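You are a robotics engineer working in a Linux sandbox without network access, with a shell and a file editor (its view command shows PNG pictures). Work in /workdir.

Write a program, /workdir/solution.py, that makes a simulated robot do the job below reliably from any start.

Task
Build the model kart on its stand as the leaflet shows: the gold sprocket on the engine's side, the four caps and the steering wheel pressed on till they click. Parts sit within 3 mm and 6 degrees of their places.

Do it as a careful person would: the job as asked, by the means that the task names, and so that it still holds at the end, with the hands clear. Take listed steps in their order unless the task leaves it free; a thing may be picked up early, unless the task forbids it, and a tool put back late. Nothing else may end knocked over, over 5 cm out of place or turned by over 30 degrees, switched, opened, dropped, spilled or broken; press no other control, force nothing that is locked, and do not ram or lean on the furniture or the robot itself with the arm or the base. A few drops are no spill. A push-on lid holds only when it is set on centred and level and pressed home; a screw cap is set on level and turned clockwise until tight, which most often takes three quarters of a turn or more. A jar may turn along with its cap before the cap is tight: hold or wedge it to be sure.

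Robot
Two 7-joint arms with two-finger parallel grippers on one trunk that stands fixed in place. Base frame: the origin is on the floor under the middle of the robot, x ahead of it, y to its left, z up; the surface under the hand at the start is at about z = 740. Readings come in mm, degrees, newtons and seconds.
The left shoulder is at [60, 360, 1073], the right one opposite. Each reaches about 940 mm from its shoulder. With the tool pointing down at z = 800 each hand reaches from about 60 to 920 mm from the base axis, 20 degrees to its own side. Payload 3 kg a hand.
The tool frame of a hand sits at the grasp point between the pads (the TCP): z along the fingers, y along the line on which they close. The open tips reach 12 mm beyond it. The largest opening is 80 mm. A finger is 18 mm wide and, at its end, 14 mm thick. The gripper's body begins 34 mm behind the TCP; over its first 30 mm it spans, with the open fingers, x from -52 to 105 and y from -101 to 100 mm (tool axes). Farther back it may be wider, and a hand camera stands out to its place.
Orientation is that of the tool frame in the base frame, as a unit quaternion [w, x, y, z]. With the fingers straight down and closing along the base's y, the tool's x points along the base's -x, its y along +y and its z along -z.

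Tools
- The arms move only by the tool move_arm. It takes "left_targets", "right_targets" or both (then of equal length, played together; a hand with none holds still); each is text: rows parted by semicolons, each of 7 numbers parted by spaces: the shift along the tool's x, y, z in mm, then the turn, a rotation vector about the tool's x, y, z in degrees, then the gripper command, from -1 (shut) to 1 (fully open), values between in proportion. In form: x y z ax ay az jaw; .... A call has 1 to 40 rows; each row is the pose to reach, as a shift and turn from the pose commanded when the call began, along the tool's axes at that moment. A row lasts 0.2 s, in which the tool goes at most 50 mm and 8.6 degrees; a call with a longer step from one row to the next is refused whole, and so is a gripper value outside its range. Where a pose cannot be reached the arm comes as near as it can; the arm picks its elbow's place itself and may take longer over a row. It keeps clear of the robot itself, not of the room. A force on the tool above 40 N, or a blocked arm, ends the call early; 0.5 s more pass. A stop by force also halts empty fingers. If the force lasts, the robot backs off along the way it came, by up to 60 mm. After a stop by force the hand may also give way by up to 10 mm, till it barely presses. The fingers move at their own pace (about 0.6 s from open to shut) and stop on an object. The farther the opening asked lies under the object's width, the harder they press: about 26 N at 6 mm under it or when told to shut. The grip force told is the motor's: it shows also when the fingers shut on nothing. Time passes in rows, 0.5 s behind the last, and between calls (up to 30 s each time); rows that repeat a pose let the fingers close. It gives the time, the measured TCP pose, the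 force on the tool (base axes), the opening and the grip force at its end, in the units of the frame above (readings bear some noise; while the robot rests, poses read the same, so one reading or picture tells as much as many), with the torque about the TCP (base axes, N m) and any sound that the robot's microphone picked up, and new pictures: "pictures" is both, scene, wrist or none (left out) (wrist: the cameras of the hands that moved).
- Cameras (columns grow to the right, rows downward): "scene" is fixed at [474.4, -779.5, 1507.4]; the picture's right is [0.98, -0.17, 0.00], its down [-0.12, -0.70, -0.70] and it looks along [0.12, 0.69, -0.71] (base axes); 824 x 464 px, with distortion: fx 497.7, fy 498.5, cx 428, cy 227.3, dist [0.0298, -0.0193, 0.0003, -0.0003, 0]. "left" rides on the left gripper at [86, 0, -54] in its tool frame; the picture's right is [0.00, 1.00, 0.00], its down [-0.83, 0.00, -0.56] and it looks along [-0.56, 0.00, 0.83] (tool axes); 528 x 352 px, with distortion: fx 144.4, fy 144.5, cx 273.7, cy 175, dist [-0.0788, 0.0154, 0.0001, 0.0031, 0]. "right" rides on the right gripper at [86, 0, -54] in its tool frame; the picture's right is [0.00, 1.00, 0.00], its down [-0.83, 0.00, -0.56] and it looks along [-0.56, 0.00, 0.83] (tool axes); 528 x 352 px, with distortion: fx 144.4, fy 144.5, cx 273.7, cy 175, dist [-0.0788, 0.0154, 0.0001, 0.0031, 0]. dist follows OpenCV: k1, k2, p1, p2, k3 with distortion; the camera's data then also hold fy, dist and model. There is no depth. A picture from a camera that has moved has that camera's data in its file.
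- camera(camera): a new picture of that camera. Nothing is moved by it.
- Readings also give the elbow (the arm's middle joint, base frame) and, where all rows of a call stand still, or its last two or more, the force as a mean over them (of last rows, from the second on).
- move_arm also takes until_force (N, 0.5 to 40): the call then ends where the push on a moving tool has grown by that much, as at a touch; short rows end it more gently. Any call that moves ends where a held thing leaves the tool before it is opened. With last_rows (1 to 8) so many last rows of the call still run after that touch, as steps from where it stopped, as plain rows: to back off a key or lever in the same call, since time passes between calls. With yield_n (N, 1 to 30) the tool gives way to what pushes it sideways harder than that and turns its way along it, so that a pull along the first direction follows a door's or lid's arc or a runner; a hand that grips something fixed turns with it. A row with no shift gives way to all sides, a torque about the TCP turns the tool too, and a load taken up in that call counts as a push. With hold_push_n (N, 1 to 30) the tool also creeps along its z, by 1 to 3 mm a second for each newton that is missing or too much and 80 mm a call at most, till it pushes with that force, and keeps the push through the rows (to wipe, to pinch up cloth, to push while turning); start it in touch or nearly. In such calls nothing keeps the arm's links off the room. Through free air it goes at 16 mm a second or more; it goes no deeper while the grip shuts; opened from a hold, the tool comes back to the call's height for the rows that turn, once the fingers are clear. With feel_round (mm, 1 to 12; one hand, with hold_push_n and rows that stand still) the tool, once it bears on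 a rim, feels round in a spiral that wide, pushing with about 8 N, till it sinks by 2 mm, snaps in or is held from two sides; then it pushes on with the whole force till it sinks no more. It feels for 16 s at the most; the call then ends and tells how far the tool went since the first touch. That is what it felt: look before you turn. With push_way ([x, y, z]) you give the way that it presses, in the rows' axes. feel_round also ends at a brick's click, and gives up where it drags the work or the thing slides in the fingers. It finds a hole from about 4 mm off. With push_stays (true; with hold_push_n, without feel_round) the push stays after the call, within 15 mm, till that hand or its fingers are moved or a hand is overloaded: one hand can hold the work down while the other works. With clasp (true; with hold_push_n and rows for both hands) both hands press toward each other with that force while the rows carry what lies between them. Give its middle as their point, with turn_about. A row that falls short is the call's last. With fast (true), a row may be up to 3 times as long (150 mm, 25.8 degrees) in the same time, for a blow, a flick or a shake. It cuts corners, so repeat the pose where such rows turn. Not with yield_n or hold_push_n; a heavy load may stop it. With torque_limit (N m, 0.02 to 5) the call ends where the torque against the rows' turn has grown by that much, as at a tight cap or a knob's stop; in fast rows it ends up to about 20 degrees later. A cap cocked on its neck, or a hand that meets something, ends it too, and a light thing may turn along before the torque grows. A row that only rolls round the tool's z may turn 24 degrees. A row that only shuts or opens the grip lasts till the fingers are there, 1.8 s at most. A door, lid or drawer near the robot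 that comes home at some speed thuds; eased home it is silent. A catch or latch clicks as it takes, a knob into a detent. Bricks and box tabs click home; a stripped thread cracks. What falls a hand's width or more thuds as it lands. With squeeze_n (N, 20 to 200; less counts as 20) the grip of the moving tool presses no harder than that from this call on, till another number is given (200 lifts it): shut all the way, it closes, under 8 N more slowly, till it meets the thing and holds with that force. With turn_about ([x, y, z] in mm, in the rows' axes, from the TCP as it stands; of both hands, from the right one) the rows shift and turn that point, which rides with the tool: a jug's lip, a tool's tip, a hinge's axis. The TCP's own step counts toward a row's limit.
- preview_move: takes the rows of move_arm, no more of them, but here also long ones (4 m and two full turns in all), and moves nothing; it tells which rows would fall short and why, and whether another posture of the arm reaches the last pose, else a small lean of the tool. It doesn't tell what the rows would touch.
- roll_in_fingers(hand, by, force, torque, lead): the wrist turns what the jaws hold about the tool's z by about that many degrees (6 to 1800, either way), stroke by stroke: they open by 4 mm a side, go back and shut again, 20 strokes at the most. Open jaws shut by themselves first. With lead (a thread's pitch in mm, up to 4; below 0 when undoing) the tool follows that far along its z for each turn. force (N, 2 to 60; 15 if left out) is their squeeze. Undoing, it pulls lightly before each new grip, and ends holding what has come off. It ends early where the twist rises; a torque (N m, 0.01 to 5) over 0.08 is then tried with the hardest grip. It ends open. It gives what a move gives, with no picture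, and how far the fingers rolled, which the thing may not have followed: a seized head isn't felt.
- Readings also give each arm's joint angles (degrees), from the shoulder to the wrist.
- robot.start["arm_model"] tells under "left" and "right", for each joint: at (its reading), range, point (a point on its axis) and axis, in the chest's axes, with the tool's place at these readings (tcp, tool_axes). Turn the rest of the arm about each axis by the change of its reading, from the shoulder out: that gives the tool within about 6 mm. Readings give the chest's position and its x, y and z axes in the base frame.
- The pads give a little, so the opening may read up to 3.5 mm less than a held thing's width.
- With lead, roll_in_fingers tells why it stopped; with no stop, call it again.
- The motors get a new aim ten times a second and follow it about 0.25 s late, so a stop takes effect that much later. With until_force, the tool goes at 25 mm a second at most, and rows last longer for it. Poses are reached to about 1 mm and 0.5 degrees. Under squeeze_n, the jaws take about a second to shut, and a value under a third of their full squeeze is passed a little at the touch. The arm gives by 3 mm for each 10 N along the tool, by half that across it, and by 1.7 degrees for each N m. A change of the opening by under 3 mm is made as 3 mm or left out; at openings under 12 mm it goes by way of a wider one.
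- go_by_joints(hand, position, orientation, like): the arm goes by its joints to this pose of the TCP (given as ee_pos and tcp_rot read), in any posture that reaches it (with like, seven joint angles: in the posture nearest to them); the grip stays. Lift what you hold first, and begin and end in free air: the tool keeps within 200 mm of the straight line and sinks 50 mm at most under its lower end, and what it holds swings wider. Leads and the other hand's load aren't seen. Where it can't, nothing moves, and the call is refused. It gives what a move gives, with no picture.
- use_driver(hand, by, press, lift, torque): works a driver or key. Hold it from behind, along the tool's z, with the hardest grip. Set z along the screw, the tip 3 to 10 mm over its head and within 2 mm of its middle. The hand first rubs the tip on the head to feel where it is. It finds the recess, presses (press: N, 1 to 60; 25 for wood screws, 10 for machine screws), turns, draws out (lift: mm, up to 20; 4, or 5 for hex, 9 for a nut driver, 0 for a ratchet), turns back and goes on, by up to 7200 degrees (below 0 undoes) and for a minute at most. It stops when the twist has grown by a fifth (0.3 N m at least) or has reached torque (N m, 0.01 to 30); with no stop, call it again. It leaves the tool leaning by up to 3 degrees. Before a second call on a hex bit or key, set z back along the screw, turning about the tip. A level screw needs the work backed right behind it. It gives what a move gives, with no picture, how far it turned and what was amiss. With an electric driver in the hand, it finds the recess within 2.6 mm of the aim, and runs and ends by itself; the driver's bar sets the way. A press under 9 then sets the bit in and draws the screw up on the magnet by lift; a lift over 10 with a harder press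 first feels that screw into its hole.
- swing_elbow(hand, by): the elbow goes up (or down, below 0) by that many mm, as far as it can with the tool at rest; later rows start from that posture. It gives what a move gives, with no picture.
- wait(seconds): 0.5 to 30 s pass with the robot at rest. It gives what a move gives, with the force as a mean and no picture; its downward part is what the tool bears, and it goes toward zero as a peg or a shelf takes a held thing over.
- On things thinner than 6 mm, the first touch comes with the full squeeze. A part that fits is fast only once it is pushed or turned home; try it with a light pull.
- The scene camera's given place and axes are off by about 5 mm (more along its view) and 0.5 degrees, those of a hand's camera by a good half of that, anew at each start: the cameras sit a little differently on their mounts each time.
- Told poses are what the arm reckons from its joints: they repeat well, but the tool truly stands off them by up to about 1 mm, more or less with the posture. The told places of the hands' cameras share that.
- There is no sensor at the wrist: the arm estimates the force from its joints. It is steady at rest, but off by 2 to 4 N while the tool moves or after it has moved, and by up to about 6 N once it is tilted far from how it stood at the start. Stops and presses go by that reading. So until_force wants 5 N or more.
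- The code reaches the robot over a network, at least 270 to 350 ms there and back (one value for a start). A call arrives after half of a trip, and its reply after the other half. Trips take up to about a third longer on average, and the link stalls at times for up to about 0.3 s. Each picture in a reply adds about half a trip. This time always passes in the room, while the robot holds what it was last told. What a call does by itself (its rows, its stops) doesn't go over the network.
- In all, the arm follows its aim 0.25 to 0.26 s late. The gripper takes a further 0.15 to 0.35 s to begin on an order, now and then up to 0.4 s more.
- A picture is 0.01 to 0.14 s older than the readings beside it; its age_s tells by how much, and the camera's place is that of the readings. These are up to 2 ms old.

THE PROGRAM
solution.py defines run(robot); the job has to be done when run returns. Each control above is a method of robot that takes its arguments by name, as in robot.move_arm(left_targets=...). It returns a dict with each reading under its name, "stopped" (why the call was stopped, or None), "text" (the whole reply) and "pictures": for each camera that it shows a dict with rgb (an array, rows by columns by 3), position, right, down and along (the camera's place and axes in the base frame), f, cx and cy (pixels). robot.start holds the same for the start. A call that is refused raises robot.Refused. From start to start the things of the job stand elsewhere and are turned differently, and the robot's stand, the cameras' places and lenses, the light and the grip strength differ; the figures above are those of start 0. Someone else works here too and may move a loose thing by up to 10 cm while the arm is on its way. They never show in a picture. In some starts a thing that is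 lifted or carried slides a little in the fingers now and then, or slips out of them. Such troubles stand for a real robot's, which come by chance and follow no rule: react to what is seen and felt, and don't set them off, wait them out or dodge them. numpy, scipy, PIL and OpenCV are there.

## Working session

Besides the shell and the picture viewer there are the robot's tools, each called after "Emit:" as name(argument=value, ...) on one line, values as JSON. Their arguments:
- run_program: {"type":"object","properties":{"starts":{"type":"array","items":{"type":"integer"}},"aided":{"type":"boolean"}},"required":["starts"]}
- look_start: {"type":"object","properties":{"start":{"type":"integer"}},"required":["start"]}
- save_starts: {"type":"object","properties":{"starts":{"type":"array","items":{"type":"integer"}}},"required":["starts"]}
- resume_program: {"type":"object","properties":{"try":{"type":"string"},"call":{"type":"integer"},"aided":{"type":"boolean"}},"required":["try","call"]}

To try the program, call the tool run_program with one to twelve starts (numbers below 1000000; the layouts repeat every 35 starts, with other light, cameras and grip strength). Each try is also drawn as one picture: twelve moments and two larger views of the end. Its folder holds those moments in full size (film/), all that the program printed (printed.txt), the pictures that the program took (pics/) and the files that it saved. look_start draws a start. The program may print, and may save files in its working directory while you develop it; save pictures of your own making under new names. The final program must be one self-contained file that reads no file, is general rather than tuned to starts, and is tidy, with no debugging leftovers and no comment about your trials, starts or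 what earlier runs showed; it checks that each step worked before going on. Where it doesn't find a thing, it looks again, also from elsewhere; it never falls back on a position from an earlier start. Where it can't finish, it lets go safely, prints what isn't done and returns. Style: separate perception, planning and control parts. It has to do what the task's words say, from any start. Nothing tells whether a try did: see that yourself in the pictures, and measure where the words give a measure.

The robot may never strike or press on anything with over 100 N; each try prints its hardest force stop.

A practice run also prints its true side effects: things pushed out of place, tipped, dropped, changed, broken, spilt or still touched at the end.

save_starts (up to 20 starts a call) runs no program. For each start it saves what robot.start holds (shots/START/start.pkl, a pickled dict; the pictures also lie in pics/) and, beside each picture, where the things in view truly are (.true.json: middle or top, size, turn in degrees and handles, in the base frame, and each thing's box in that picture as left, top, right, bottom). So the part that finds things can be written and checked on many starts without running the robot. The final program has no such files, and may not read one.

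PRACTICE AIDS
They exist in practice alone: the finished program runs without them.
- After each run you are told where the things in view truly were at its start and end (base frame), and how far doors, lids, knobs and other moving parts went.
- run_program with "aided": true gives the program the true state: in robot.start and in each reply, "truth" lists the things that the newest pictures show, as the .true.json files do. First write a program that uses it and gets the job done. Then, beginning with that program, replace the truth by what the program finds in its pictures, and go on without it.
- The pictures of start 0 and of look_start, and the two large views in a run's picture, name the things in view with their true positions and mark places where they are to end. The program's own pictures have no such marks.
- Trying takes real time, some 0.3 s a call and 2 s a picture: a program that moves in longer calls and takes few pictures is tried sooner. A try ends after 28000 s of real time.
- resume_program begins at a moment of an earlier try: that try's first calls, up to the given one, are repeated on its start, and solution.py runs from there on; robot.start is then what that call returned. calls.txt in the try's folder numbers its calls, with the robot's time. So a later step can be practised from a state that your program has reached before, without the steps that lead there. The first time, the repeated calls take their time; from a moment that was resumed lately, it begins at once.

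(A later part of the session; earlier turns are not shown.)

Emit:
run_program(starts=[306,307,308,309,310,311,312,313,314])

```text
start 306: the program ran to its end; ended at 1198 s after 579 calls; force stops 0; side effects: none; picture: runs/056_start306/film.png
truly, at the start (base frame, mm): kart rear axle middle [738.0, 22.0, 770.0], turned 163.0 degrees; kart front wheel middle [724.0, -198.0, 768.0], turned -114.0 degrees; side pod middle [456.0, 68.0, 761.0], turned -90.0 degrees; kart front wheel middle [626.0, -214.0, 768.0], turned 97.0 degrees; side pod middle [455.0, -108.0, 761.0], turned -90.0 degrees; kart seat middle [775.0, 256.0, 776.0], turned -21.0 degrees; kart engine middle [606.0, 256.0, 772.0], turned 84.0 degrees; kart radiator middle [699.0, 440.0, 747.0], turned 117.0 degrees; kart silencer middle [553.0, 303.0, 766.0], turned -87.0 degrees; steering column middle [654.0, -327.0, 776.0], turned -122.0 degrees; kart fuel tank middle [729.0, -299.0, 766.0], turned 57.0 degrees; number panel middle [543.0, -345.0, 777.0], turned 21.0 degrees; nose cone middle [581.0, -452.0, 759.0], turned -27.0 degrees; kart rear bumper middle [716.0, 338.0, 764.0], turned 93.0 degrees; axle cap middle [434.0, 345.0, 756.0], turned 121.0 degrees; kingpin cap middle [520.0, -299.0, 756.0], turned 34.0 degrees
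truly, at the end (base frame, mm): kart rear axle middle [595.0, 65.0, 781.0], turned -90.0 degrees; kart front wheel middle [656.0, -96.0, 779.0], turned -90.0 degrees; side pod middle [522.0, -13.0, 779.0], turned 90.0 degrees; kart front wheel middle [533.0, -96.0, 779.0], turned 90.0 degrees; side pod middle [668.0, -13.0, 779.0], turned -90.0 degrees; kart seat middle [595.0, 20.0, 797.0], turned -90.0 degrees; kart engine middle [555.0, 19.0, 790.0], turned -91.0 degrees; kart radiator middle [635.0, 18.0, 793.0], turned 90.0 degrees; kart silencer middle [594.0, 94.0, 784.0], turned -90.0 degrees; steering column middle [594.0, -36.0, 794.0], turned -90.0 degrees; kart fuel tank middle [595.0, -69.0, 784.0], turned 90.0 degrees; number panel middle [595.0, -102.0, 795.0], turned -89.0 degrees; nose cone middle [595.0, -141.0, 779.0], turned -90.0 degrees; kart rear bumper middle [594.0, 118.0, 782.0], turned 90.0 degrees; axle cap middle [641.0, 65.0, 792.0], turned 90.0 degrees; kingpin cap middle [547.0, -96.0, 793.0], turned -25.0 degrees
The kart is built.

start 307: the program ran to its end; ended at 1167 s after 558 calls; force stops 0; side effects: none; picture: runs/056_start307/film.png
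truly, at the start (base frame, mm): kart rear axle middle [694.0, 124.0, 760.0], turned -3.0 degrees; kart front wheel middle [569.0, -230.0, 768.0], turned 36.0 degrees; side pod middle [306.0, 68.0, 761.0], turned -90.0 degrees; kart front wheel middle [500.0, -181.0, 768.0], turned -9.0 degrees; side pod middle [305.0, -108.0, 761.0], turned -90.0 degrees; kart seat middle [561.0, 277.0, 779.0], turned -90.0 degrees; kart engine middle [501.0, 305.0, 772.0], turned -119.0 degrees; kart radiator middle [469.0, 412.0, 765.0], turned 106.0 degrees; kart silencer middle [287.0, 337.0, 766.0], turned -84.0 degrees; steering column middle [456.0, -284.0, 776.0], turned -155.0 degrees; kart fuel tank middle [511.0, -264.0, 766.0], turned 144.0 degrees; number panel middle [400.0, -301.0, 777.0], turned -3.0 degrees; nose cone middle [431.0, -475.0, 756.0], turned 8.0 degrees; kart rear bumper middle [495.0, 365.0, 764.0], turned -90.0 degrees; axle cap middle [421.0, 424.0, 747.0], turned -138.0 degrees; kingpin cap middle [572.0, -160.0, 756.0], turned -22.0 degrees
truly, at the end (base frame, mm): kart rear axle middle [445.0, 64.0, 781.0], turned 90.0 degrees; kart front wheel middle [383.0, -97.0, 779.0], turned 90.0 degrees; side pod middle [371.0, -14.0, 779.0], turned 90.0 degrees; kart front wheel middle [506.0, -97.0, 779.0], turned -89.0 degrees; side pod middle [519.0, -14.0, 779.0], turned -90.0 degrees; kart seat middle [445.0, 19.0, 797.0], turned -90.0 degrees; kart engine middle [405.0, 18.0, 790.0], turned -90.0 degrees; kart radiator middle [486.0, 17.0, 793.0], turned 90.0 degrees; kart silencer middle [445.0, 93.0, 784.0], turned -90.0 degrees; steering column middle [445.0, -36.0, 794.0], turned -91.0 degrees; kart fuel tank middle [445.0, -70.0, 784.0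], turned 90.0 degrees; number panel middle [445.0, -103.0, 795.0], turned -91.0 degrees; nose cone middle [445.0, -141.0, 779.0], turned -90.0 degrees; kart rear bumper middle [445.0, 117.0, 782.0], turned -90.0 degrees; axle cap middle [399.0, 64.0, 792.0], turned 89.0 degrees; kingpin cap middle [493.0, -97.0, 793.0], turned -36.0 degrees
The kart is built.

start 308: the program ran to its end; ended at 1357 s after 629 calls; force stops 0; side effects: none; picture: runs/056_start308/film.png
truly, at the start (base frame, mm): kart rear axle middle [693.0, 285.0, 770.0], turned -90.0 degrees; kart front wheel middle [773.0, -94.0, 768.0], turned 72.0 degrees; side pod middle [506.0, 168.0, 761.0], turned -90.0 degrees; kart front wheel middle [786.0, 0.0, 768.0], turned 122.0 degrees; side pod middle [506.0, -8.0, 761.0], turned -90.0 degrees; kart seat middle [761.0, 377.0, 779.0], turned -90.0 degrees; kart engine middle [683.0, 373.0, 772.0], turned -90.0 degrees; kart radiator middle [555.0, 401.0, 775.0], turned -59.0 degrees; kart silencer middle [482.0, 340.0, 766.0], turned -2.0 degrees; steering column middle [704.0, -191.0, 776.0], turned -42.0 degrees; kart fuel tank middle [750.0, -173.0, 766.0], turned 123.0 degrees; number panel middle [613.0, -189.0, 777.0], turned -165.0 degrees; nose cone middle [685.0, -361.0, 751.0], turned -88.0 degrees; kart rear bumper middle [684.0, 488.0, 764.0], turned -106.0 degrees; axle cap middle [468.0, 423.0, 752.0], turned 6.0 degrees; kingpin cap middle [637.0, -249.0, 756.0], turned -162.0 degrees
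truly, at the end (base frame, mm): kart rear axle middle [646.0, 164.0, 781.0], turned -90.0 degrees; kart front wheel middle [707.0, 3.0, 779.0], turned -90.0 degrees; side pod middle [572.0, 87.0, 779.0], turned 90.0 degrees; kart front wheel middle [584.0, 3.0, 779.0], turned 90.0 degrees; side pod middle [719.0, 87.0, 779.0], turned -90.0 degrees; kart seat middle [646.0, 120.0, 797.0], turned -90.0 degrees; kart engine middle [606.0, 118.0, 790.0], turned -89.0 degrees; kart radiator middle [687.0, 118.0, 793.0], turned 90.0 degrees; kart silencer middle [646.0, 193.0, 784.0], turned -90.0 degrees; steering column middle [646.0, 63.0, 794.0], turned -91.0 degrees; kart fuel tank middle [645.0, 30.0, 784.0], turned -90.0 degrees; number panel middle [645.0, -3.0, 795.0], turned -91.0 degrees; nose cone middle [645.0, -41.0, 779.0], turned -90.0 degrees; kart rear bumper middle [646.0, 218.0, 782.0], turned 90.0 degrees; axle cap middle [600.0, 165.0, 792.0], turned -90.0 degrees; kingpin cap middle [597.0, 4.0, 793.0], turned 148.0 degrees
The kart is built.

start 309: the program ran to its end; ended at 1133 s after 566 calls; force stops 0; side effects: none; picture: runs/056_start309/film.png
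truly, at the start (base frame, mm): kart rear axle middle [643.0, 185.0, 770.0], turned -90.0 degrees; kart front wheel middle [700.0, -235.0, 769.0], turned -90.0 degrees; side pod middle [412.0, -11.0, 751.0], turned 92.0 degrees; kart front wheel middle [626.0, -252.0, 768.0], turned -30.0 degrees; side pod middle [559.0, -334.0, 761.0], turned -150.0 degrees; kart seat middle [807.0, 57.0, 764.0], turned -175.0 degrees; kart engine middle [600.0, 316.0, 772.0], turned -84.0 degrees; kart radiator middle [431.0, 393.0, 775.0], turned -166.0 degrees; kart silencer middle [535.0, 365.0, 766.0], turned -97.0 degrees; steering column middle [635.0, -315.0, 776.0], turned -90.0 degrees; kart fuel tank middle [736.0, -163.0, 766.0], turned 115.0 degrees; number panel middle [674.0, -185.0, 777.0], turned -153.0 degrees; nose cone middle [538.0, -464.0, 757.0], turned -139.0 degrees; kart rear bumper middle [688.0, 386.0, 764.0], turned -95.0 degrees; axle cap middle [526.0, 250.0, 756.0], turned -88.0 degrees; kingpin cap middle [706.0, -276.0, 756.0], turned 148.0 degrees
truly, at the end (base frame, mm): kart rear axle middle [595.0, 65.0, 781.0], turned -90.0 degrees; kart front wheel middle [534.0, -97.0, 779.0], turned 90.0 degrees; side pod middle [521.0, -14.0, 779.0], turned 90.0 degrees; kart front wheel middle [657.0, -96.0, 779.0], turned -89.0 degrees; side pod middle [668.0, -13.0, 779.0], turned -90.0 degrees; kart seat middle [595.0, 20.0, 797.0], turned -90.0 degrees; kart engine middle [555.0, 18.0, 790.0], turned -90.0 degrees; kart radiator middle [636.0, 18.0, 793.0], turned -90.0 degrees; kart silencer middle [595.0, 94.0, 784.0], turned -89.0 degrees; steering column middle [595.0, -37.0, 794.0], turned -89.0 degrees; kart fuel tank middle [595.0,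 -69.0, 784.0], turned -90.0 degrees; number panel middle [596.0, -103.0, 795.0], turned -90.0 degrees; nose cone middle [596.0, -141.0, 779.0], turned -90.0 degrees; kart rear bumper middle [595.0, 118.0, 782.0], turned -90.0 degrees; axle cap middle [641.0, 65.0, 792.0], turned 90.0 degrees; kingpin cap middle [643.0, -96.0, 793.0], turned 176.0 degrees
The kart is built.

start 310: the program ran to its end; ended at 1587 s after 702 calls; force stops 1, the hardest at 40 N; side effects: none; picture: runs/056_start310/film.png
truly, at the start (base frame, mm): kart rear axle middle [793.0, 285.0, 770.0], turned -90.0 degrees; kart front wheel middle [718.0, -228.0, 768.0], turned 43.0 degrees; side pod middle [606.0, 168.0, 761.0], turned -90.0 degrees; kart front wheel middle [763.0, -135.0, 769.0], turned -90.0 degrees; side pod middle [605.0, -8.0, 761.0], turned -90.0 degrees; kart seat middle [902.0, 195.0, 779.0], turned -136.0 degrees; kart engine middle [744.0, 385.0, 772.0], turned -58.0 degrees; kart radiator middle [675.0, 345.0, 775.0], turned -144.0 degrees; kart silencer middle [600.0, 371.0, 766.0], turned -111.0 degrees; steering column middle [808.0, -189.0, 776.0], turned -92.0 degrees; kart fuel tank middle [877.0, -231.0, 766.0], turned -52.0 degrees; number panel middle [850.0, -82.0, 777.0], turned 45.0 degrees; nose cone middle [789.0, -389.0, 751.0], turned 92.0 degrees; kart rear bumper middle [802.0, 516.0, 761.0], turned -45.0 degrees; axle cap middle [702.0, 509.0, 753.0], turned 59.0 degrees; axle cap middle [601.0, 476.0, 756.0], turned -114.0 degrees
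truly, at the end (base frame, mm): kart rear axle middle [745.0, 164.0, 781.0], turned -90.0 degrees; kart front wheel middle [806.0, 4.0, 779.0], turned -90.0 degrees; side pod middle [671.0, 87.0, 779.0], turned 90.0 degrees; kart front wheel middle [683.0, 3.0, 779.0], turned 90.0 degrees; side pod middle [818.0, 86.0, 779.0], turned -91.0 degrees; kart seat middle [745.0, 119.0, 797.0], turned -90.0 degrees; kart engine middle [705.0, 119.0, 790.0], turned -91.0 degrees; kart radiator middle [786.0, 117.0, 793.0], turned 89.0 degrees; kart silencer middle [745.0, 193.0, 784.0], turned 90.0 degrees; steering column middle [745.0, 64.0, 794.0], turned -90.0 degrees; kart fuel tank middle [744.0, 30.0, 784.0], turned -90.0 degrees; number panel middle [744.0, -3.0, 795.0], turned -90.0 degrees; nose cone middle [744.0, -41.0, 779.0], turned -90.0 degrees; kart rear bumper middle [745.0, 218.0, 782.0], turned -90.0 degrees; axle cap middle [699.0, 165.0, 792.0], turned -89.0 degrees; kingpin cap middle [696.0, 4.0, 793.0], turned -92.0 degrees
The kart is built.

start 311: the program ran to its end; ended at 1067 s after 555 calls; force stops 0; side effects: none; picture: runs/056_start311/film.png
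truly, at the start (base frame, mm): kart rear axle middle [643.0, 235.0, 770.0], turned -90.0 degrees; kart front wheel middle [693.0, -147.0, 768.0], turned -177.0 degrees; side pod middle [456.0, 118.0, 761.0], turned -90.0 degrees; kart front wheel middle [613.0, -185.0, 769.0], turned -90.0 degrees; side pod middle [456.0, -58.0, 761.0], turned -90.0 degrees; kart seat middle [711.0, 327.0, 779.0], turned -90.0 degrees; kart engine middle [633.0, 323.0, 772.0], turned -90.0 degrees; kart radiator middle [557.0, 409.0, 775.0], turned 137.0 degrees; kart silencer middle [412.0, 238.0, 756.0], turned 15.0 degrees; steering column middle [595.0, -229.0, 776.0], turned -178.0 degrees; kart fuel tank middle [736.0, -248.0, 766.0], turned 7.0 degrees; number panel middle [577.0, -279.0, 777.0], turned 11.0 degrees; nose cone middle [616.0, -390.0, 761.0], turned -150.0 degrees; kart rear bumper middle [696.0, 469.0, 761.0], turned 143.0 degrees; axle cap middle [424.0, 380.0, 754.0], turned 18.0 degrees; kingpin cap middle [634.0, -138.0, 756.0], turned 43.0 degrees
truly, at the end (base frame, mm): kart rear axle middle [595.0, 114.0, 781.0], turned -90.0 degrees; kart front wheel middle [533.0, -47.0, 779.0], turned 90.0 degrees; side pod middle [522.0, 36.0, 779.0], turned 90.0 degrees; kart front wheel middle [657.0, -47.0, 779.0], turned -90.0 degrees; side pod middle [668.0, 36.0, 779.0], turned -90.0 degrees; kart seat middle [595.0, 70.0, 797.0], turned -90.0 degrees; kart engine middle [555.0, 68.0, 790.0], turned -89.0 degrees; kart radiator middle [636.0, 68.0, 793.0], turned 90.0 degrees; kart silencer middle [595.0, 143.0, 784.0], turned 90.0 degrees; steering column middle [595.0, 13.0, 794.0], turned -92.0 degrees; kart fuel tank middle [595.0, -20.0, 784.0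], turned 90.0 degrees; number panel middle [595.0, -53.0, 795.0], turned -90.0 degrees; nose cone middle [595.0, -91.0, 779.0], turned -90.0 degrees; kart rear bumper middle [595.0, 167.0, 782.0], turned 90.0 degrees; axle cap middle [549.0, 114.0, 792.0], turned -90.0 degrees; kingpin cap middle [643.0, -46.0, 793.0], turned -1.0 degrees
The kart is built.

start 312: the program ran to its end; ended at 1131 s after 551 calls; force stops 0; side effects: none; picture: runs/056_start312/film.png
truly, at the start (base frame, mm): kart rear axle middle [743.0, 135.0, 770.0], turned -90.0 degrees; kart front wheel middle [813.0, -210.0, 768.0], turned 67.0 degrees; side pod middle [556.0, 18.0, 761.0], turned -90.0 degrees; kart front wheel middle [713.0, -285.0, 769.0], turned -90.0 degrees; side pod middle [555.0, -158.0, 761.0], turned -90.0 degrees; kart seat middle [900.0, 215.0, 769.0], turned 175.0 degrees; kart engine middle [766.0, 224.0, 772.0], turned 176.0 degrees; kart radiator middle [580.0, 224.0, 775.0], turned -35.0 degrees; kart silencer middle [502.0, 236.0, 748.0], turned -41.0 degrees; steering column middle [733.0, -335.0, 776.0], turned 139.0 degrees; kart fuel tank middle [794.0, -376.0, 766.0], turned -102.0 degrees; number panel middle [643.0, -335.0, 777.0], turned -6.0 degrees; nose cone middle [625.0, -437.0, 761.0], turned 106.0 degrees; kart rear bumper middle [722.0, 338.0, 764.0], turned 55.0 degrees; axle cap middle [569.0, 322.0, 756.0], turned 132.0 degrees; kingpin cap middle [762.0, -183.0, 756.0], turned -161.0 degrees
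truly, at the end (base frame, mm): kart rear axle middle [695.0, 14.0, 781.0], turned -90.0 degrees; kart front wheel middle [634.0, -147.0, 779.0], turned 90.0 degrees; side pod middle [622.0, -64.0, 779.0], turned 90.0 degrees; kart front wheel middle [757.0, -147.0, 779.0], turned -90.0 degrees; side pod middle [769.0, -63.0, 779.0], turned -90.0 degrees; kart seat middle [695.0, -30.0, 797.0], turned -89.0 degrees; kart engine middle [656.0, -32.0, 790.0], turned -89.0 degrees; kart radiator middle [736.0, -33.0, 793.0], turned -90.0 degrees; kart silencer middle [695.0, 44.0, 784.0], turned 90.0 degrees; steering column middle [696.0, -87.0, 794.0], turned -90.0 degrees; kart fuel tank middle [696.0, -120.0, 784.0], turned 90.0 degrees; number panel middle [695.0, -154.0, 795.0], turned -90.0 degrees; nose cone middle [696.0, -192.0, 779.0], turned -90.0 degrees; kart rear bumper middle [695.0, 67.0, 782.0], turned -90.0 degrees; axle cap middle [741.0, 14.0, 792.0], turned 90.0 degrees; kingpin cap middle [648.0, -147.0, 793.0], turned -69.0 degrees
The kart is built.

start 313: the program ran to its end; ended at 1390 s after 624 calls; force stops 0; side effects: none; picture: runs/056_start313/film.png
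truly, at the start (base frame, mm): kart rear axle middle [918.0, 123.0, 760.0], turned 1.0 degrees; kart front wheel middle [816.0, -118.0, 768.0], turned 94.0 degrees; side pod middle [556.0, 118.0, 761.0], turned -90.0 degrees; kart front wheel middle [713.0, -185.0, 769.0], turned -90.0 degrees; side pod middle [555.0, -58.0, 761.0], turned -90.0 degrees; kart seat middle [813.0, 306.0, 779.0], turned -168.0 degrees; kart engine middle [738.0, 297.0, 772.0], turned 116.0 degrees; kart radiator middle [514.0, 219.0, 765.0], turned 75.0 degrees; kart silencer middle [709.0, 476.0, 748.0], turned 67.0 degrees; steering column middle [714.0, -241.0, 776.0], turned 68.0 degrees; kart fuel tank middle [799.0, -276.0, 766.0], turned 13.0 degrees; number panel middle [681.0, -300.0, 777.0], turned -56.0 degrees; nose cone middle [665.0, -418.0, 752.0], turned -70.0 degrees; kart rear bumper middle [745.0, 415.0, 764.0], turned -90.0 degrees; axle cap middle [768.0, 466.0, 747.0], turned -165.0 degrees; kingpin cap middle [793.0, -216.0, 756.0], turned 179.0 degrees
truly, at the end (base frame, mm): kart rear axle middle [694.0, 114.0, 781.0], turned 90.0 degrees; kart front wheel middle [634.0, -46.0, 779.0], turned 90.0 degrees; side pod middle [622.0, 36.0, 779.0], turned 90.0 degrees; kart front wheel middle [757.0, -47.0, 779.0], turned -90.0 degrees; side pod middle [769.0, 36.0, 779.0], turned -90.0 degrees; kart seat middle [696.0, 69.0, 797.0], turned -90.0 degrees; kart engine middle [656.0, 68.0, 790.0], turned -89.0 degrees; kart radiator middle [737.0, 67.0, 793.0], turned 90.0 degrees; kart silencer middle [695.0, 143.0, 784.0], turned -90.0 degrees; steering column middle [695.0, 13.0, 794.0], turned -90.0 degrees; kart fuel tank middle [696.0, -20.0, 784.0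], turned 90.0 degrees; number panel middle [696.0, -54.0, 795.0], turned -90.0 degrees; nose cone middle [696.0, -91.0, 779.0], turned -90.0 degrees; kart rear bumper middle [695.0, 167.0, 782.0], turned -89.0 degrees; axle cap middle [649.0, 114.0, 792.0], turned 90.0 degrees; kingpin cap middle [648.0, -47.0, 793.0], turned -88.0 degrees
The kart is built.

start 314: the program ran to its end; ended at 1322 s after 637 calls; force stops 0; side effects: none; picture: runs/056_start314/film.png
truly, at the start (base frame, mm): kart rear axle middle [879.0, 324.0, 766.0], turned -75.0 degrees; kart front wheel middle [833.0, -148.0, 768.0], turned 159.0 degrees; side pod middle [556.0, 118.0, 761.0], turned -90.0 degrees; kart front wheel middle [819.0, -208.0, 768.0], turned 80.0 degrees; side pod middle [555.0, -58.0, 761.0], turned -90.0 degrees; kart seat middle [913.0, 89.0, 764.0], turned -164.0 degrees; kart engine middle [722.0, 294.0, 772.0], turned -19.0 degrees; kart radiator middle [742.0, 238.0, 775.0], turned 137.0 degrees; kart silencer middle [639.0, 356.0, 766.0], turned 147.0 degrees; steering column middle [696.0, -234.0, 776.0], turned -117.0 degrees; kart fuel tank middle [750.0, -132.0, 766.0], turned 104.0 degrees; number panel middle [655.0, -264.0, 777.0], turned -90.0 degrees; nose cone middle [671.0, -371.0, 761.0], turned 15.0 degrees; kart rear bumper middle [831.0, 467.0, 754.0], turned 74.0 degrees; axle cap middle [597.0, 428.0, 756.0], turned -158.0 degrees; kingpin cap middle [601.0, -306.0, 756.0], turned -128.0 degrees
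truly, at the end (base frame, mm): kart rear axle middle [696.0, 114.0, 781.0], turned -90.0 degrees; kart front wheel middle [634.0, -47.0, 779.0], turned 90.0 degrees; side pod middle [622.0, 37.0, 779.0], turned 90.0 degrees; kart front wheel middle [757.0, -47.0, 779.0], turned -90.0 degrees; side pod middle [769.0, 36.0, 779.0], turned -90.0 degrees; kart seat middle [695.0, 69.0, 797.0], turned -90.0 degrees; kart engine middle [656.0, 69.0, 790.0], turned -89.0 degrees; kart radiator middle [737.0, 67.0, 793.0], turned -90.0 degrees; kart silencer middle [696.0, 144.0, 784.0], turned 90.0 degrees; steering column middle [695.0, 14.0, 794.0], turned -89.0 degrees; kart fuel tank middle [695.0, -19.0, 784.0], turned 90.0 degrees; number panel middle [695.0, -53.0, 795.0], turned -90.0 degrees; nose cone middle [695.0, -91.0, 779.0], turned -90.0 degrees; kart rear bumper middle [696.0, 167.0, 782.0], turned -90.0 degrees; axle cap middle [742.0, 114.0, 792.0], turned -90.0 degrees; kingpin cap middle [647.0, -46.0, 793.0], turned 126.0 degrees
The kart is built.
```

```bash
cd /workdir && export OMP_NUM_THREADS=1 OPENBLAS_NUM_THREADS=1 && python endpics.py 056 && cat strip.py && head -5 runs/056_start310/calls.txt && ls runs/056_start310
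```

```text
gold pixels [engine side, radiator side] 306:[544   0] 307:[624   0] 308:[471   0] 309:[196   0] 310:[634   0] 311:[509   0] 312:[560   0] 313:[665   0] 314:[451   0]
# python strip.py RUN t0 t1 [step] : wrist pictures between two robot times
import sys,glob,cv2,numpy as np
run,t0,t1=sys.argv[1],float(sys.argv[2]),float(sys.argv[3]); step=int(sys.argv[4]) if len(sys.argv)>4 else 1
T=[float(l.split()[1]) for l in open('runs/%s/calls.txt'%run) if 'camera' in l]
F=[g for g in sorted(glob.glob('runs/%s/pics/*.png'%run),key=lambda g:int(g.split('/')[-1].split('_')[0])) if '/000_' not in g]
S=[(t,f) for t,f in zip(T,F) if t0<=t<=t1][::step]; print(len(T),len(F),len(S)); ims=[]
for t,f in S:
    im=cv2.resize(cv2.imread(f)[20:300,110:430],None,fx=.72,fy=.72,interpolation=cv2.INTER_AREA); cv2.putText(im,'%.0f %s'%(t,f.split('_')[-1][0]),(2,14),0,.5,(0,255,255),2); ims.append(im)
while len(ims)%7: ims.append(0*ims[0])
cv2.imwrite('v/a.png',np.vstack([np.hstack(ims[i:i+7]) for i in range(0,len(ims),7)]))
1 3.5 s move_arm
2 6.3 s move_arm
3 6.7 s camera
4 8.8 s move_arm
5 9.2 s camera
calls.txt
film
film.png
pics
printed.txt
solution.py
```

View /workdir/v/a.png

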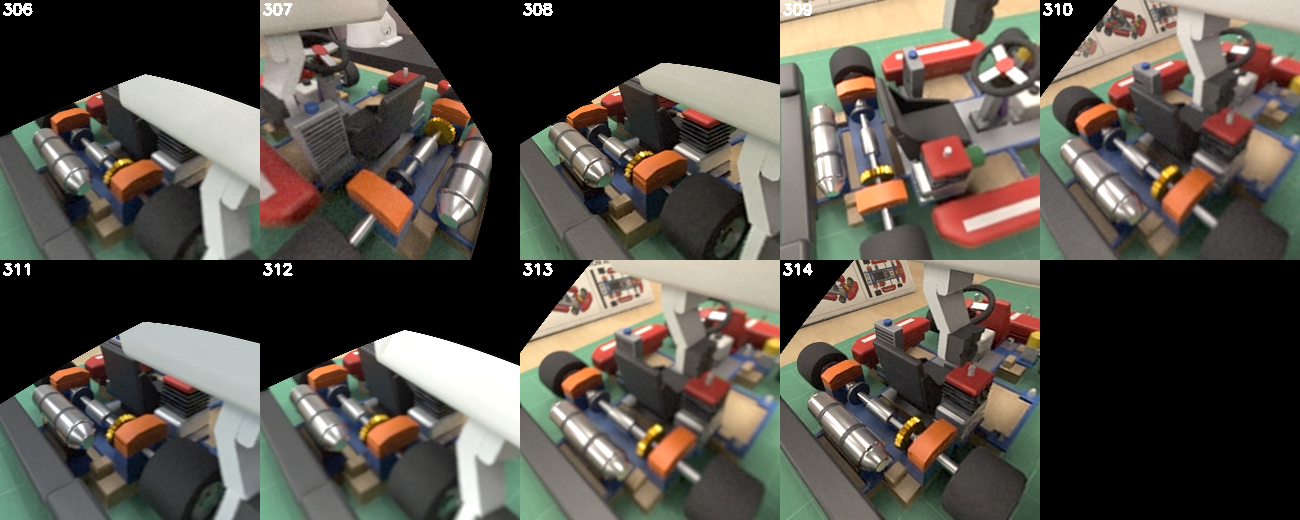

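Emit:
run_program(starts=[315,316,317,318,319,320,321,322,323])

```text
start 315: the program ran to its end; ended at 1228 s after 598 calls; force stops 0; side effects: none; picture: runs/057_start315/film.png
truly, at the start (base frame, mm): kart rear axle middle [743.0, 235.0, 770.0], turned -90.0 degrees; kart front wheel middle [829.0, -199.0, 768.0], turned 125.0 degrees; side pod middle [556.0, 118.0, 761.0], turned -90.0 degrees; kart front wheel middle [826.0, -88.0, 768.0], turned -103.0 degrees; side pod middle [556.0, -58.0, 761.0], turned -90.0 degrees; kart seat middle [848.0, 308.0, 779.0], turned -4.0 degrees; kart engine middle [732.0, 312.0, 772.0], turned -149.0 degrees; kart radiator middle [613.0, 359.0, 775.0], turned 28.0 degrees; kart silencer middle [659.0, 326.0, 766.0], turned 0.0 degrees; steering column middle [760.0, -245.0, 776.0], turned 88.0 degrees; kart fuel tank middle [811.0, -265.0, 766.0], turned -90.0 degrees; number panel middle [632.0, -301.0, 777.0], turned -146.0 degrees; nose cone middle [657.0, -405.0, 759.0], turned 27.0 degrees; kart rear bumper middle [745.0, 415.0, 764.0], turned -90.0 degrees; axle cap middle [521.0, 19.0, 753.0], turned 146.0 degrees; kingpin cap middle [724.0, -175.0, 756.0], turned 73.0 degrees
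truly, at the end (base frame, mm): kart rear axle middle [696.0, 114.0, 781.0], turned -90.0 degrees; kart front wheel middle [757.0, -47.0, 779.0], turned -90.0 degrees; side pod middle [622.0, 37.0, 779.0], turned 90.0 degrees; kart front wheel middle [634.0, -46.0, 779.0], turned 90.0 degrees; side pod middle [769.0, 36.0, 779.0], turned -90.0 degrees; kart seat middle [696.0, 70.0, 797.0], turned -89.0 degrees; kart engine middle [656.0, 69.0, 790.0], turned -89.0 degrees; kart radiator middle [736.0, 67.0, 793.0], turned -89.0 degrees; kart silencer middle [696.0, 144.0, 784.0], turned -90.0 degrees; steering column middle [695.0, 13.0, 794.0], turned -90.0 degrees; kart fuel tank middle [696.0, -19.0, 784.0], turned 90.0 degrees; number panel middle [695.0, -53.0, 795.0], turned -90.0 degrees; nose cone middle [696.0, -91.0, 779.0], turned -90.0 degrees; kart rear bumper middle [696.0, 168.0, 782.0], turned 91.0 degrees; axle cap middle [650.0, 115.0, 792.0], turned -91.0 degrees; kingpin cap middle [743.0, -46.0, 793.0], turned 73.0 degrees
The kart is built.

start 316: the program ran to its end; ended at 1106 s after 548 calls; force stops 0; side effects: none; picture: runs/057_start316/film.png
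truly, at the start (base frame, mm): kart rear axle middle [693.0, 285.0, 770.0], turned -90.0 degrees; kart front wheel middle [750.0, -135.0, 769.0], turned -90.0 degrees; side pod middle [465.0, 245.0, 753.0], turned -82.0 degrees; kart front wheel middle [663.0, -135.0, 769.0], turned -90.0 degrees; side pod middle [506.0, -8.0, 761.0], turned -90.0 degrees; kart seat middle [761.0, 377.0, 779.0], turned -90.0 degrees; kart engine middle [687.0, 397.0, 772.0], turned 100.0 degrees; kart radiator middle [571.0, 386.0, 775.0], turned 18.0 degrees; kart silencer middle [530.0, 531.0, 748.0], turned -123.0 degrees; steering column middle [653.0, -247.0, 776.0], turned -114.0 degrees; kart fuel tank middle [757.0, -193.0, 766.0], turned -96.0 degrees; number panel middle [614.0, -192.0, 777.0], turned 147.0 degrees; nose cone middle [754.0, -283.0, 761.0], turned -104.0 degrees; kart rear bumper middle [671.0, 522.0, 760.0], turned 58.0 degrees; axle cap middle [486.0, 385.0, 756.0], turned 30.0 degrees; kingpin cap middle [758.0, -13.0, 756.0], turned -43.0 degrees
truly, at the end (base frame, mm): kart rear axle middle [645.0, 165.0, 781.0], turned -90.0 degrees; kart front wheel middle [583.0, 4.0, 779.0], turned 90.0 degrees; side pod middle [571.0, 88.0, 779.0], turned 90.0 degrees; kart front wheel middle [706.0, 4.0, 779.0], turned -90.0 degrees; side pod middle [718.0, 87.0, 779.0], turned -90.0 degrees; kart seat middle [645.0, 120.0, 797.0], turned -90.0 degrees; kart engine middle [605.0, 119.0, 790.0], turned -90.0 degrees; kart radiator middle [686.0, 118.0, 793.0], turned 90.0 degrees; kart silencer middle [645.0, 194.0, 784.0], turned 89.0 degrees; steering column middle [645.0, 64.0, 794.0], turned -90.0 degrees; kart fuel tank middle [645.0, 31.0, 784.0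], turned -90.0 degrees; number panel middle [644.0, -3.0, 795.0], turned -90.0 degrees; nose cone middle [645.0, -40.0, 779.0], turned -90.0 degrees; kart rear bumper middle [645.0, 218.0, 782.0], turned -90.0 degrees; axle cap middle [599.0, 165.0, 792.0], turned 90.0 degrees; kingpin cap middle [597.0, 4.0, 793.0], turned 122.0 degrees
The kart is built.

start 317: the program ran to its end; ended at 1146 s after 545 calls; force stops 0; side effects: none; picture: runs/057_start317/film.png
truly, at the start (base frame, mm): kart rear axle middle [743.0, 235.0, 770.0], turned -90.0 degrees; kart front wheel middle [801.0, -143.0, 768.0], turned 14.0 degrees; side pod middle [516.0, 330.0, 753.0], turned -95.0 degrees; kart front wheel middle [743.0, -180.0, 768.0], turned 2.0 degrees; side pod middle [555.0, -58.0, 761.0], turned -90.0 degrees; kart seat middle [893.0, 304.0, 770.0], turned -168.0 degrees; kart engine middle [720.0, 323.0, 772.0], turned 12.0 degrees; kart radiator middle [812.0, 368.0, 775.0], turned -91.0 degrees; kart silencer middle [690.0, 479.0, 748.0], turned -104.0 degrees; steering column middle [700.0, -248.0, 776.0], turned -26.0 degrees; kart fuel tank middle [792.0, -285.0, 766.0], turned -137.0 degrees; number panel middle [820.0, -58.0, 777.0], turned 75.0 degrees; nose cone middle [683.0, -403.0, 758.0], turned 57.0 degrees; kart rear bumper middle [569.0, 458.0, 763.0], turned 7.0 degrees; axle cap middle [515.0, 166.0, 747.0], turned -132.0 degrees; kingpin cap middle [652.0, -307.0, 756.0], turned -147.0 degrees
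truly, at the end (base frame, mm): kart rear axle middle [695.0, 115.0, 781.0], turned -90.0 degrees; kart front wheel middle [633.0, -46.0, 779.0], turned 90.0 degrees; side pod middle [622.0, 36.0, 779.0], turned 89.0 degrees; kart front wheel middle [756.0, -47.0, 779.0], turned -92.0 degrees; side pod middle [768.0, 37.0, 779.0], turned -90.0 degrees; kart seat middle [695.0, 69.0, 797.0], turned -90.0 degrees; kart engine middle [655.0, 68.0, 790.0], turned -90.0 degrees; kart radiator middle [736.0, 67.0, 793.0], turned -90.0 degrees; kart silencer middle [696.0, 144.0, 784.0], turned 90.0 degrees; steering column middle [695.0, 14.0, 794.0], turned -90.0 degrees; kart fuel tank middle [695.0, -20.0, 784.0], turned -90.0 degrees; number panel middle [695.0, -53.0, 795.0], turned -90.0 degrees; nose cone middle [694.0, -91.0, 779.0], turned -90.0 degrees; kart rear bumper middle [696.0, 167.0, 782.0], turned -89.0 degrees; axle cap middle [649.0, 115.0, 792.0], turned 90.0 degrees; kingpin cap middle [743.0, -47.0, 793.0], turned -162.0 degrees
The kart is built.

start 318: the program ran to its end; ended at 1031 s after 527 calls; force stops 0; side effects: none; picture: runs/057_start318/film.png
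truly, at the start (base frame, mm): kart rear axle middle [643.0, 185.0, 770.0], turned -90.0 degrees; kart front wheel middle [691.0, -338.0, 768.0], turned -10.0 degrees; side pod middle [456.0, 68.0, 761.0], turned -90.0 degrees; kart front wheel middle [716.0, -140.0, 768.0], turned 170.0 degrees; side pod middle [455.0, -108.0, 761.0], turned -90.0 degrees; kart seat middle [727.0, 119.0, 779.0], turned 168.0 degrees; kart engine middle [604.0, 316.0, 772.0], turned -12.0 degrees; kart radiator middle [460.0, 298.0, 775.0], turned -56.0 degrees; kart silencer middle [527.0, 415.0, 756.0], turned -86.0 degrees; steering column middle [628.0, -327.0, 776.0], turned 100.0 degrees; kart fuel tank middle [737.0, -303.0, 766.0], turned -91.0 degrees; number panel middle [661.0, -200.0, 777.0], turned 139.0 degrees; nose cone middle [521.0, -433.0, 761.0], turned 165.0 degrees; kart rear bumper middle [645.0, 365.0, 764.0], turned -90.0 degrees; axle cap middle [517.0, 257.0, 756.0], turned -119.0 degrees; kingpin cap middle [611.0, -220.0, 756.0], turned 150.0 degrees
truly, at the end (base frame, mm): kart rear axle middle [594.0, 64.0, 781.0], turned -90.0 degrees; kart front wheel middle [657.0, -97.0, 779.0], turned -90.0 degrees; side pod middle [521.0, -14.0, 779.0], turned 90.0 degrees; kart front wheel middle [533.0, -97.0, 779.0], turned 90.0 degrees; side pod middle [668.0, -13.0, 779.0], turned -90.0 degrees; kart seat middle [595.0, 19.0, 797.0], turned -90.0 degrees; kart engine middle [555.0, 18.0, 790.0], turned -89.0 degrees; kart radiator middle [635.0, 17.0, 793.0], turned 90.0 degrees; kart silencer middle [595.0, 93.0, 784.0], turned -90.0 degrees; steering column middle [594.0, -37.0, 794.0], turned -90.0 degrees; kart fuel tank middle [595.0, -70.0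, 784.0], turned -90.0 degrees; number panel middle [595.0, -103.0, 795.0], turned -90.0 degrees; nose cone middle [595.0, -141.0, 779.0], turned -90.0 degrees; kart rear bumper middle [594.0, 118.0, 782.0], turned -90.0 degrees; axle cap middle [641.0, 64.0, 792.0], turned -90.0 degrees; kingpin cap middle [547.0, -97.0, 793.0], turned -89.0 degrees
The kart is built.

start 319: the program ran to its end; ended at 1346 s after 619 calls; force stops 0; side effects: none; picture: runs/057_start319/film.png
truly, at the start (base frame, mm): kart rear axle middle [793.0, 135.0, 770.0], turned -90.0 degrees; kart front wheel middle [850.0, -285.0, 769.0], turned -90.0 degrees; side pod middle [548.0, -6.0, 753.0], turned 90.0 degrees; kart front wheel middle [847.0, -227.0, 768.0], turned -103.0 degrees; side pod middle [606.0, -158.0, 761.0], turned -90.0 degrees; kart seat middle [932.0, 210.0, 773.0], turned -104.0 degrees; kart engine middle [829.0, 260.0, 772.0], turned 162.0 degrees; kart radiator middle [787.0, 386.0, 753.0], turned 173.0 degrees; kart silencer middle [733.0, 255.0, 766.0], turned -12.0 degrees; steering column middle [781.0, -336.0, 776.0], turned -70.0 degrees; kart fuel tank middle [884.0, -362.0, 766.0], turned 95.0 degrees; number panel middle [715.0, -332.0, 777.0], turned 86.0 degrees; nose cone middle [785.0, -520.0, 752.0], turned 62.0 degrees; kart rear bumper middle [795.0, 315.0, 764.0], turned -90.0 degrees; axle cap middle [583.0, 132.0, 756.0], turned 79.0 degrees; kingpin cap middle [807.0, -277.0, 756.0], turned 102.0 degrees
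truly, at the end (base frame, mm): kart rear axle middle [746.0, 14.0, 781.0], turned -90.0 degrees; kart front wheel middle [807.0, -147.0, 779.0], turned -90.0 degrees; side pod middle [672.0, -63.0, 779.0], turned 90.0 degrees; kart front wheel middle [684.0, -146.0, 779.0], turned 88.0 degrees; side pod middle [819.0, -64.0, 779.0], turned -90.0 degrees; kart seat middle [746.0, -30.0, 797.0], turned -91.0 degrees; kart engine middle [706.0, -31.0, 790.0], turned -89.0 degrees; kart radiator middle [787.0, -32.0, 793.0], turned -90.0 degrees; kart silencer middle [746.0, 43.0, 784.0], turned -90.0 degrees; steering column middle [745.0, -87.0, 794.0], turned -90.0 degrees; kart fuel tank middle [746.0, -119.0, 784.0], turned 90.0 degrees; number panel middle [746.0, -153.0, 795.0], turned -90.0 degrees; nose cone middle [746.0, -191.0, 779.0], turned -90.0 degrees; kart rear bumper middle [746.0, 68.0, 782.0], turned 90.0 degrees; axle cap middle [700.0, 15.0, 792.0], turned -90.0 degrees; kingpin cap middle [793.0, -147.0, 793.0], turned 86.0 degrees
The kart is built.

start 320: the program ran to its end; ended at 1134 s after 554 calls; force stops 0; side effects: none; picture: runs/057_start320/film.png
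truly, at the start (base frame, mm): kart rear axle middle [693.0, 135.0, 770.0], turned -90.0 degrees; kart front wheel middle [741.0, -249.0, 768.0], turned -111.0 degrees; side pod middle [506.0, 18.0, 761.0], turned -90.0 degrees; kart front wheel middle [663.0, -285.0, 769.0], turned -90.0 degrees; side pod middle [775.0, -157.0, 761.0], turned 106.0 degrees; kart seat middle [761.0, 227.0, 779.0], turned -90.0 degrees; kart engine middle [704.0, 203.0, 772.0], turned 73.0 degrees; kart radiator middle [825.0, 271.0, 765.0], turned -4.0 degrees; kart silencer middle [580.0, 208.0, 766.0], turned -32.0 degrees; steering column middle [700.0, -418.0, 776.0], turned 36.0 degrees; kart fuel tank middle [761.0, -365.0, 766.0], turned -90.0 degrees; number panel middle [600.0, -395.0, 777.0], turned -2.0 degrees; nose cone middle [711.0, -525.0, 752.0], turned -117.0 degrees; kart rear bumper middle [641.0, 332.0, 764.0], turned 69.0 degrees; axle cap middle [468.0, 120.0, 752.0], turned 161.0 degrees; kingpin cap middle [635.0, -332.0, 756.0], turned 62.0 degrees
truly, at the end (base frame, mm): kart rear axle middle [645.0, 15.0, 781.0], turned -90.0 degrees; kart front wheel middle [706.0, -146.0, 779.0], turned -90.0 degrees; side pod middle [571.0, -63.0, 779.0], turned 90.0 degrees; kart front wheel middle [583.0, -147.0, 779.0], turned 90.0 degrees; side pod middle [718.0, -64.0, 779.0], turned -90.0 degrees; kart seat middle [645.0, -31.0, 797.0], turned -90.0 degrees; kart engine middle [604.0, -31.0, 790.0], turned -91.0 degrees; kart radiator middle [686.0, -32.0, 793.0], turned -90.0 degrees; kart silencer middle [644.0, 43.0, 784.0], turned 90.0 degrees; steering column middle [644.0, -87.0, 794.0], turned -89.0 degrees; kart fuel tank middle [644.0, -120.0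, 784.0], turned -90.0 degrees; number panel middle [644.0, -153.0, 795.0], turned -90.0 degrees; nose cone middle [644.0, -191.0, 779.0], turned -90.0 degrees; kart rear bumper middle [645.0, 67.0, 782.0], turned -90.0 degrees; axle cap middle [599.0, 14.0, 792.0], turned 90.0 degrees; kingpin cap middle [693.0, -147.0, 793.0], turned 74.0 degrees
The kart is built.

start 321: the program ran to its end; ended at 1286 s after 601 calls; force stops 0; side effects: none; picture: runs/057_start321/film.png
truly, at the start (base frame, mm): kart rear axle middle [693.0, 185.0, 770.0], turned -90.0 degrees; kart front wheel middle [788.0, -201.0, 768.0], turned 144.0 degrees; side pod middle [506.0, 68.0, 761.0], turned -90.0 degrees; kart front wheel middle [705.0, -272.0, 768.0], turned 13.0 degrees; side pod middle [505.0, -108.0, 761.0], turned -90.0 degrees; kart seat middle [794.0, 274.0, 779.0], turned 96.0 degrees; kart engine middle [643.0, 258.0, 772.0], turned 92.0 degrees; kart radiator middle [761.0, 451.0, 747.0], turned -63.0 degrees; kart silencer middle [447.0, 387.0, 748.0], turned 153.0 degrees; steering column middle [706.0, -350.0, 776.0], turned 126.0 degrees; kart fuel tank middle [665.0, -172.0, 766.0], turned -61.0 degrees; number panel middle [609.0, -281.0, 777.0], turned 166.0 degrees; nose cone middle [713.0, -459.0, 758.0], turned -26.0 degrees; kart rear bumper middle [619.0, 415.0, 760.0], turned 59.0 degrees; axle cap middle [476.0, 313.0, 755.0], turned 151.0 degrees; kingpin cap middle [584.0, -345.0, 756.0], turned 36.0 degrees
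truly, at the end (base frame, mm): kart rear axle middle [645.0, 64.0, 781.0], turned -91.0 degrees; kart front wheel middle [706.0, -97.0, 779.0], turned -90.0 degrees; side pod middle [572.0, -13.0, 779.0], turned 90.0 degrees; kart front wheel middle [583.0, -96.0, 779.0], turned 89.0 degrees; side pod middle [718.0, -13.0, 779.0], turned -90.0 degrees; kart seat middle [645.0, 19.0, 797.0], turned -90.0 degrees; kart engine middle [606.0, 18.0, 790.0], turned -90.0 degrees; kart radiator middle [686.0, 17.0, 793.0], turned -90.0 degrees; kart silencer middle [646.0, 94.0, 784.0], turned -91.0 degrees; steering column middle [645.0, -37.0, 794.0], turned -90.0 degrees; kart fuel tank middle [645.0, -70.0, 784.0], turned 90.0 degrees; number panel middle [644.0, -103.0, 795.0], turned -90.0 degrees; nose cone middle [644.0, -141.0, 779.0], turned -90.0 degrees; kart rear bumper middle [646.0, 117.0, 782.0], turned -90.0 degrees; axle cap middle [599.0, 65.0, 792.0], turned 90.0 degrees; kingpin cap middle [597.0, -96.0, 793.0], turned 21.0 degrees
The kart is built.

start 322: the program ran to its end; ended at 1155 s after 552 calls; force stops 0; side effects: none; picture: runs/057_start322/film.png
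truly, at the start (base frame, mm): kart rear axle middle [693.0, 185.0, 770.0], turned -90.0 degrees; kart front wheel middle [775.0, -265.0, 768.0], turned -145.0 degrees; side pod middle [464.0, 215.0, 753.0], turned -82.0 degrees; kart front wheel middle [689.0, -250.0, 768.0], turned -158.0 degrees; side pod middle [505.0, -108.0, 761.0], turned -90.0 degrees; kart seat middle [838.0, 288.0, 769.0], turned 25.0 degrees; kart engine middle [662.0, 325.0, 772.0], turned -160.0 degrees; kart radiator middle [770.0, 397.0, 775.0], turned 175.0 degrees; kart silencer middle [666.0, 417.0, 756.0], turned 126.0 degrees; steering column middle [691.0, -348.0, 776.0], turned -161.0 degrees; kart fuel tank middle [615.0, -341.0, 766.0], turned 121.0 degrees; number panel middle [608.0, -284.0, 777.0], turned -23.0 degrees; nose cone middle [628.0, -464.0, 757.0], turned 14.0 degrees; kart rear bumper middle [595.0, 352.0, 764.0], turned -2.0 degrees; axle cap middle [483.0, 394.0, 756.0], turned -18.0 degrees; kingpin cap middle [733.0, -139.0, 756.0], turned -121.0 degrees
truly, at the end (base frame, mm): kart rear axle middle [646.0, 65.0, 781.0], turned -90.0 degrees; kart front wheel middle [583.0, -95.0, 779.0], turned 90.0 degrees; side pod middle [571.0, -13.0, 779.0], turned 90.0 degrees; kart front wheel middle [706.0, -96.0, 779.0], turned -90.0 degrees; side pod middle [719.0, -13.0, 779.0], turned -90.0 degrees; kart seat middle [645.0, 20.0, 797.0], turned -90.0 degrees; kart engine middle [606.0, 19.0, 790.0], turned -90.0 degrees; kart radiator middle [686.0, 18.0, 793.0], turned 90.0 degrees; kart silencer middle [645.0, 94.0, 784.0], turned 90.0 degrees; steering column middle [645.0, -36.0, 794.0], turned -90.0 degrees; kart fuel tank middle [645.0, -69.0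, 784.0], turned -90.0 degrees; number panel middle [645.0, -103.0, 795.0], turned -90.0 degrees; nose cone middle [644.0, -141.0, 779.0], turned -90.0 degrees; kart rear bumper middle [646.0, 118.0, 782.0], turned 90.0 degrees; axle cap middle [691.0, 65.0, 792.0], turned -91.0 degrees; kingpin cap middle [597.0, -96.0, 793.0], turned 73.0 degrees
The kart is built.

start 323: the program ran to its end; ended at 1443 s after 656 calls; force stops 0; side effects: none; picture: runs/057_start323/film.png
truly, at the start (base frame, mm): kart rear axle middle [793.0, 85.0, 770.0], turned -90.0 degrees; kart front wheel middle [850.0, -335.0, 769.0], turned -90.0 degrees; side pod middle [567.0, 131.0, 753.0], turned -98.0 degrees; kart front wheel middle [874.0, -261.0, 768.0], turned -122.0 degrees; side pod middle [606.0, -208.0, 761.0], turned -90.0 degrees; kart seat middle [861.0, 177.0, 779.0], turned -90.0 degrees; kart engine middle [771.0, 149.0, 772.0], turned 86.0 degrees; kart radiator middle [655.0, 332.0, 747.0], turned -100.0 degrees; kart silencer middle [690.0, 203.0, 766.0], turned 141.0 degrees; steering column middle [817.0, -410.0, 776.0], turned 60.0 degrees; kart fuel tank middle [869.0, -399.0, 766.0], turned 171.0 degrees; number panel middle [733.0, -418.0, 777.0], turned -29.0 degrees; nose cone middle [722.0, -555.0, 759.0], turned 29.0 degrees; kart rear bumper middle [768.0, 297.0, 764.0], turned 73.0 degrees; axle cap middle [563.0, -173.0, 747.0], turned -93.0 degrees; kingpin cap middle [808.0, -268.0, 756.0], turned -49.0 degrees
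truly, at the end (base frame, mm): kart rear axle middle [744.0, -34.0, 781.0], turned -90.0 degrees; kart front wheel middle [807.0, -195.0, 779.0], turned -90.0 degrees; side pod middle [671.0, -113.0, 779.0], turned 90.0 degrees; kart front wheel middle [683.0, -196.0, 779.0], turned 90.0 degrees; side pod middle [819.0, -113.0, 779.0], turned -90.0 degrees; kart seat middle [745.0, -80.0, 797.0], turned -90.0 degrees; kart engine middle [705.0, -81.0, 790.0], turned -89.0 degrees; kart radiator middle [786.0, -82.0, 793.0], turned -90.0 degrees; kart silencer middle [745.0, -6.0, 784.0], turned -90.0 degrees; steering column middle [745.0, -136.0, 794.0], turned -90.0 degrees; kart fuel tank middle [745.0, -169.0, 784.0], turned 90.0 degrees; number panel middle [745.0, -202.0, 795.0], turned -91.0 degrees; nose cone middle [745.0, -240.0, 779.0], turned -90.0 degrees; kart rear bumper middle [745.0, 18.0, 782.0], turned 90.0 degrees; axle cap middle [791.0, -35.0, 792.0], turned 90.0 degrees; kingpin cap middle [793.0, -196.0, 793.0], turned -54.0 degrees
The kart is built.
```

```bash
cd /workdir && export OMP_NUM_THREADS=1 OPENBLAS_NUM_THREADS=1 && python endpics.py 057 && cmp solution.py v/final_c.py && cmp solution.py runs/057_start323/solution.py && echo same; ls runs/057_start323/film
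```

```text
gold pixels [engine side, radiator side] 315:[431   0] 316:[282   0] 317:[330   0] 318:[566   0] 319:[184   0] 320:[368   0] 321:[362   0] 322:[208   0] 323:[213   0]
same
00_0s.png
01_35s.png
02_86s.png
03_164s.png
04_234s.png
05_326s.png
06_511s.png
07_709s.png
08_883s.png
09_1035s.png
10_1276s.png
11_1443s.png
```

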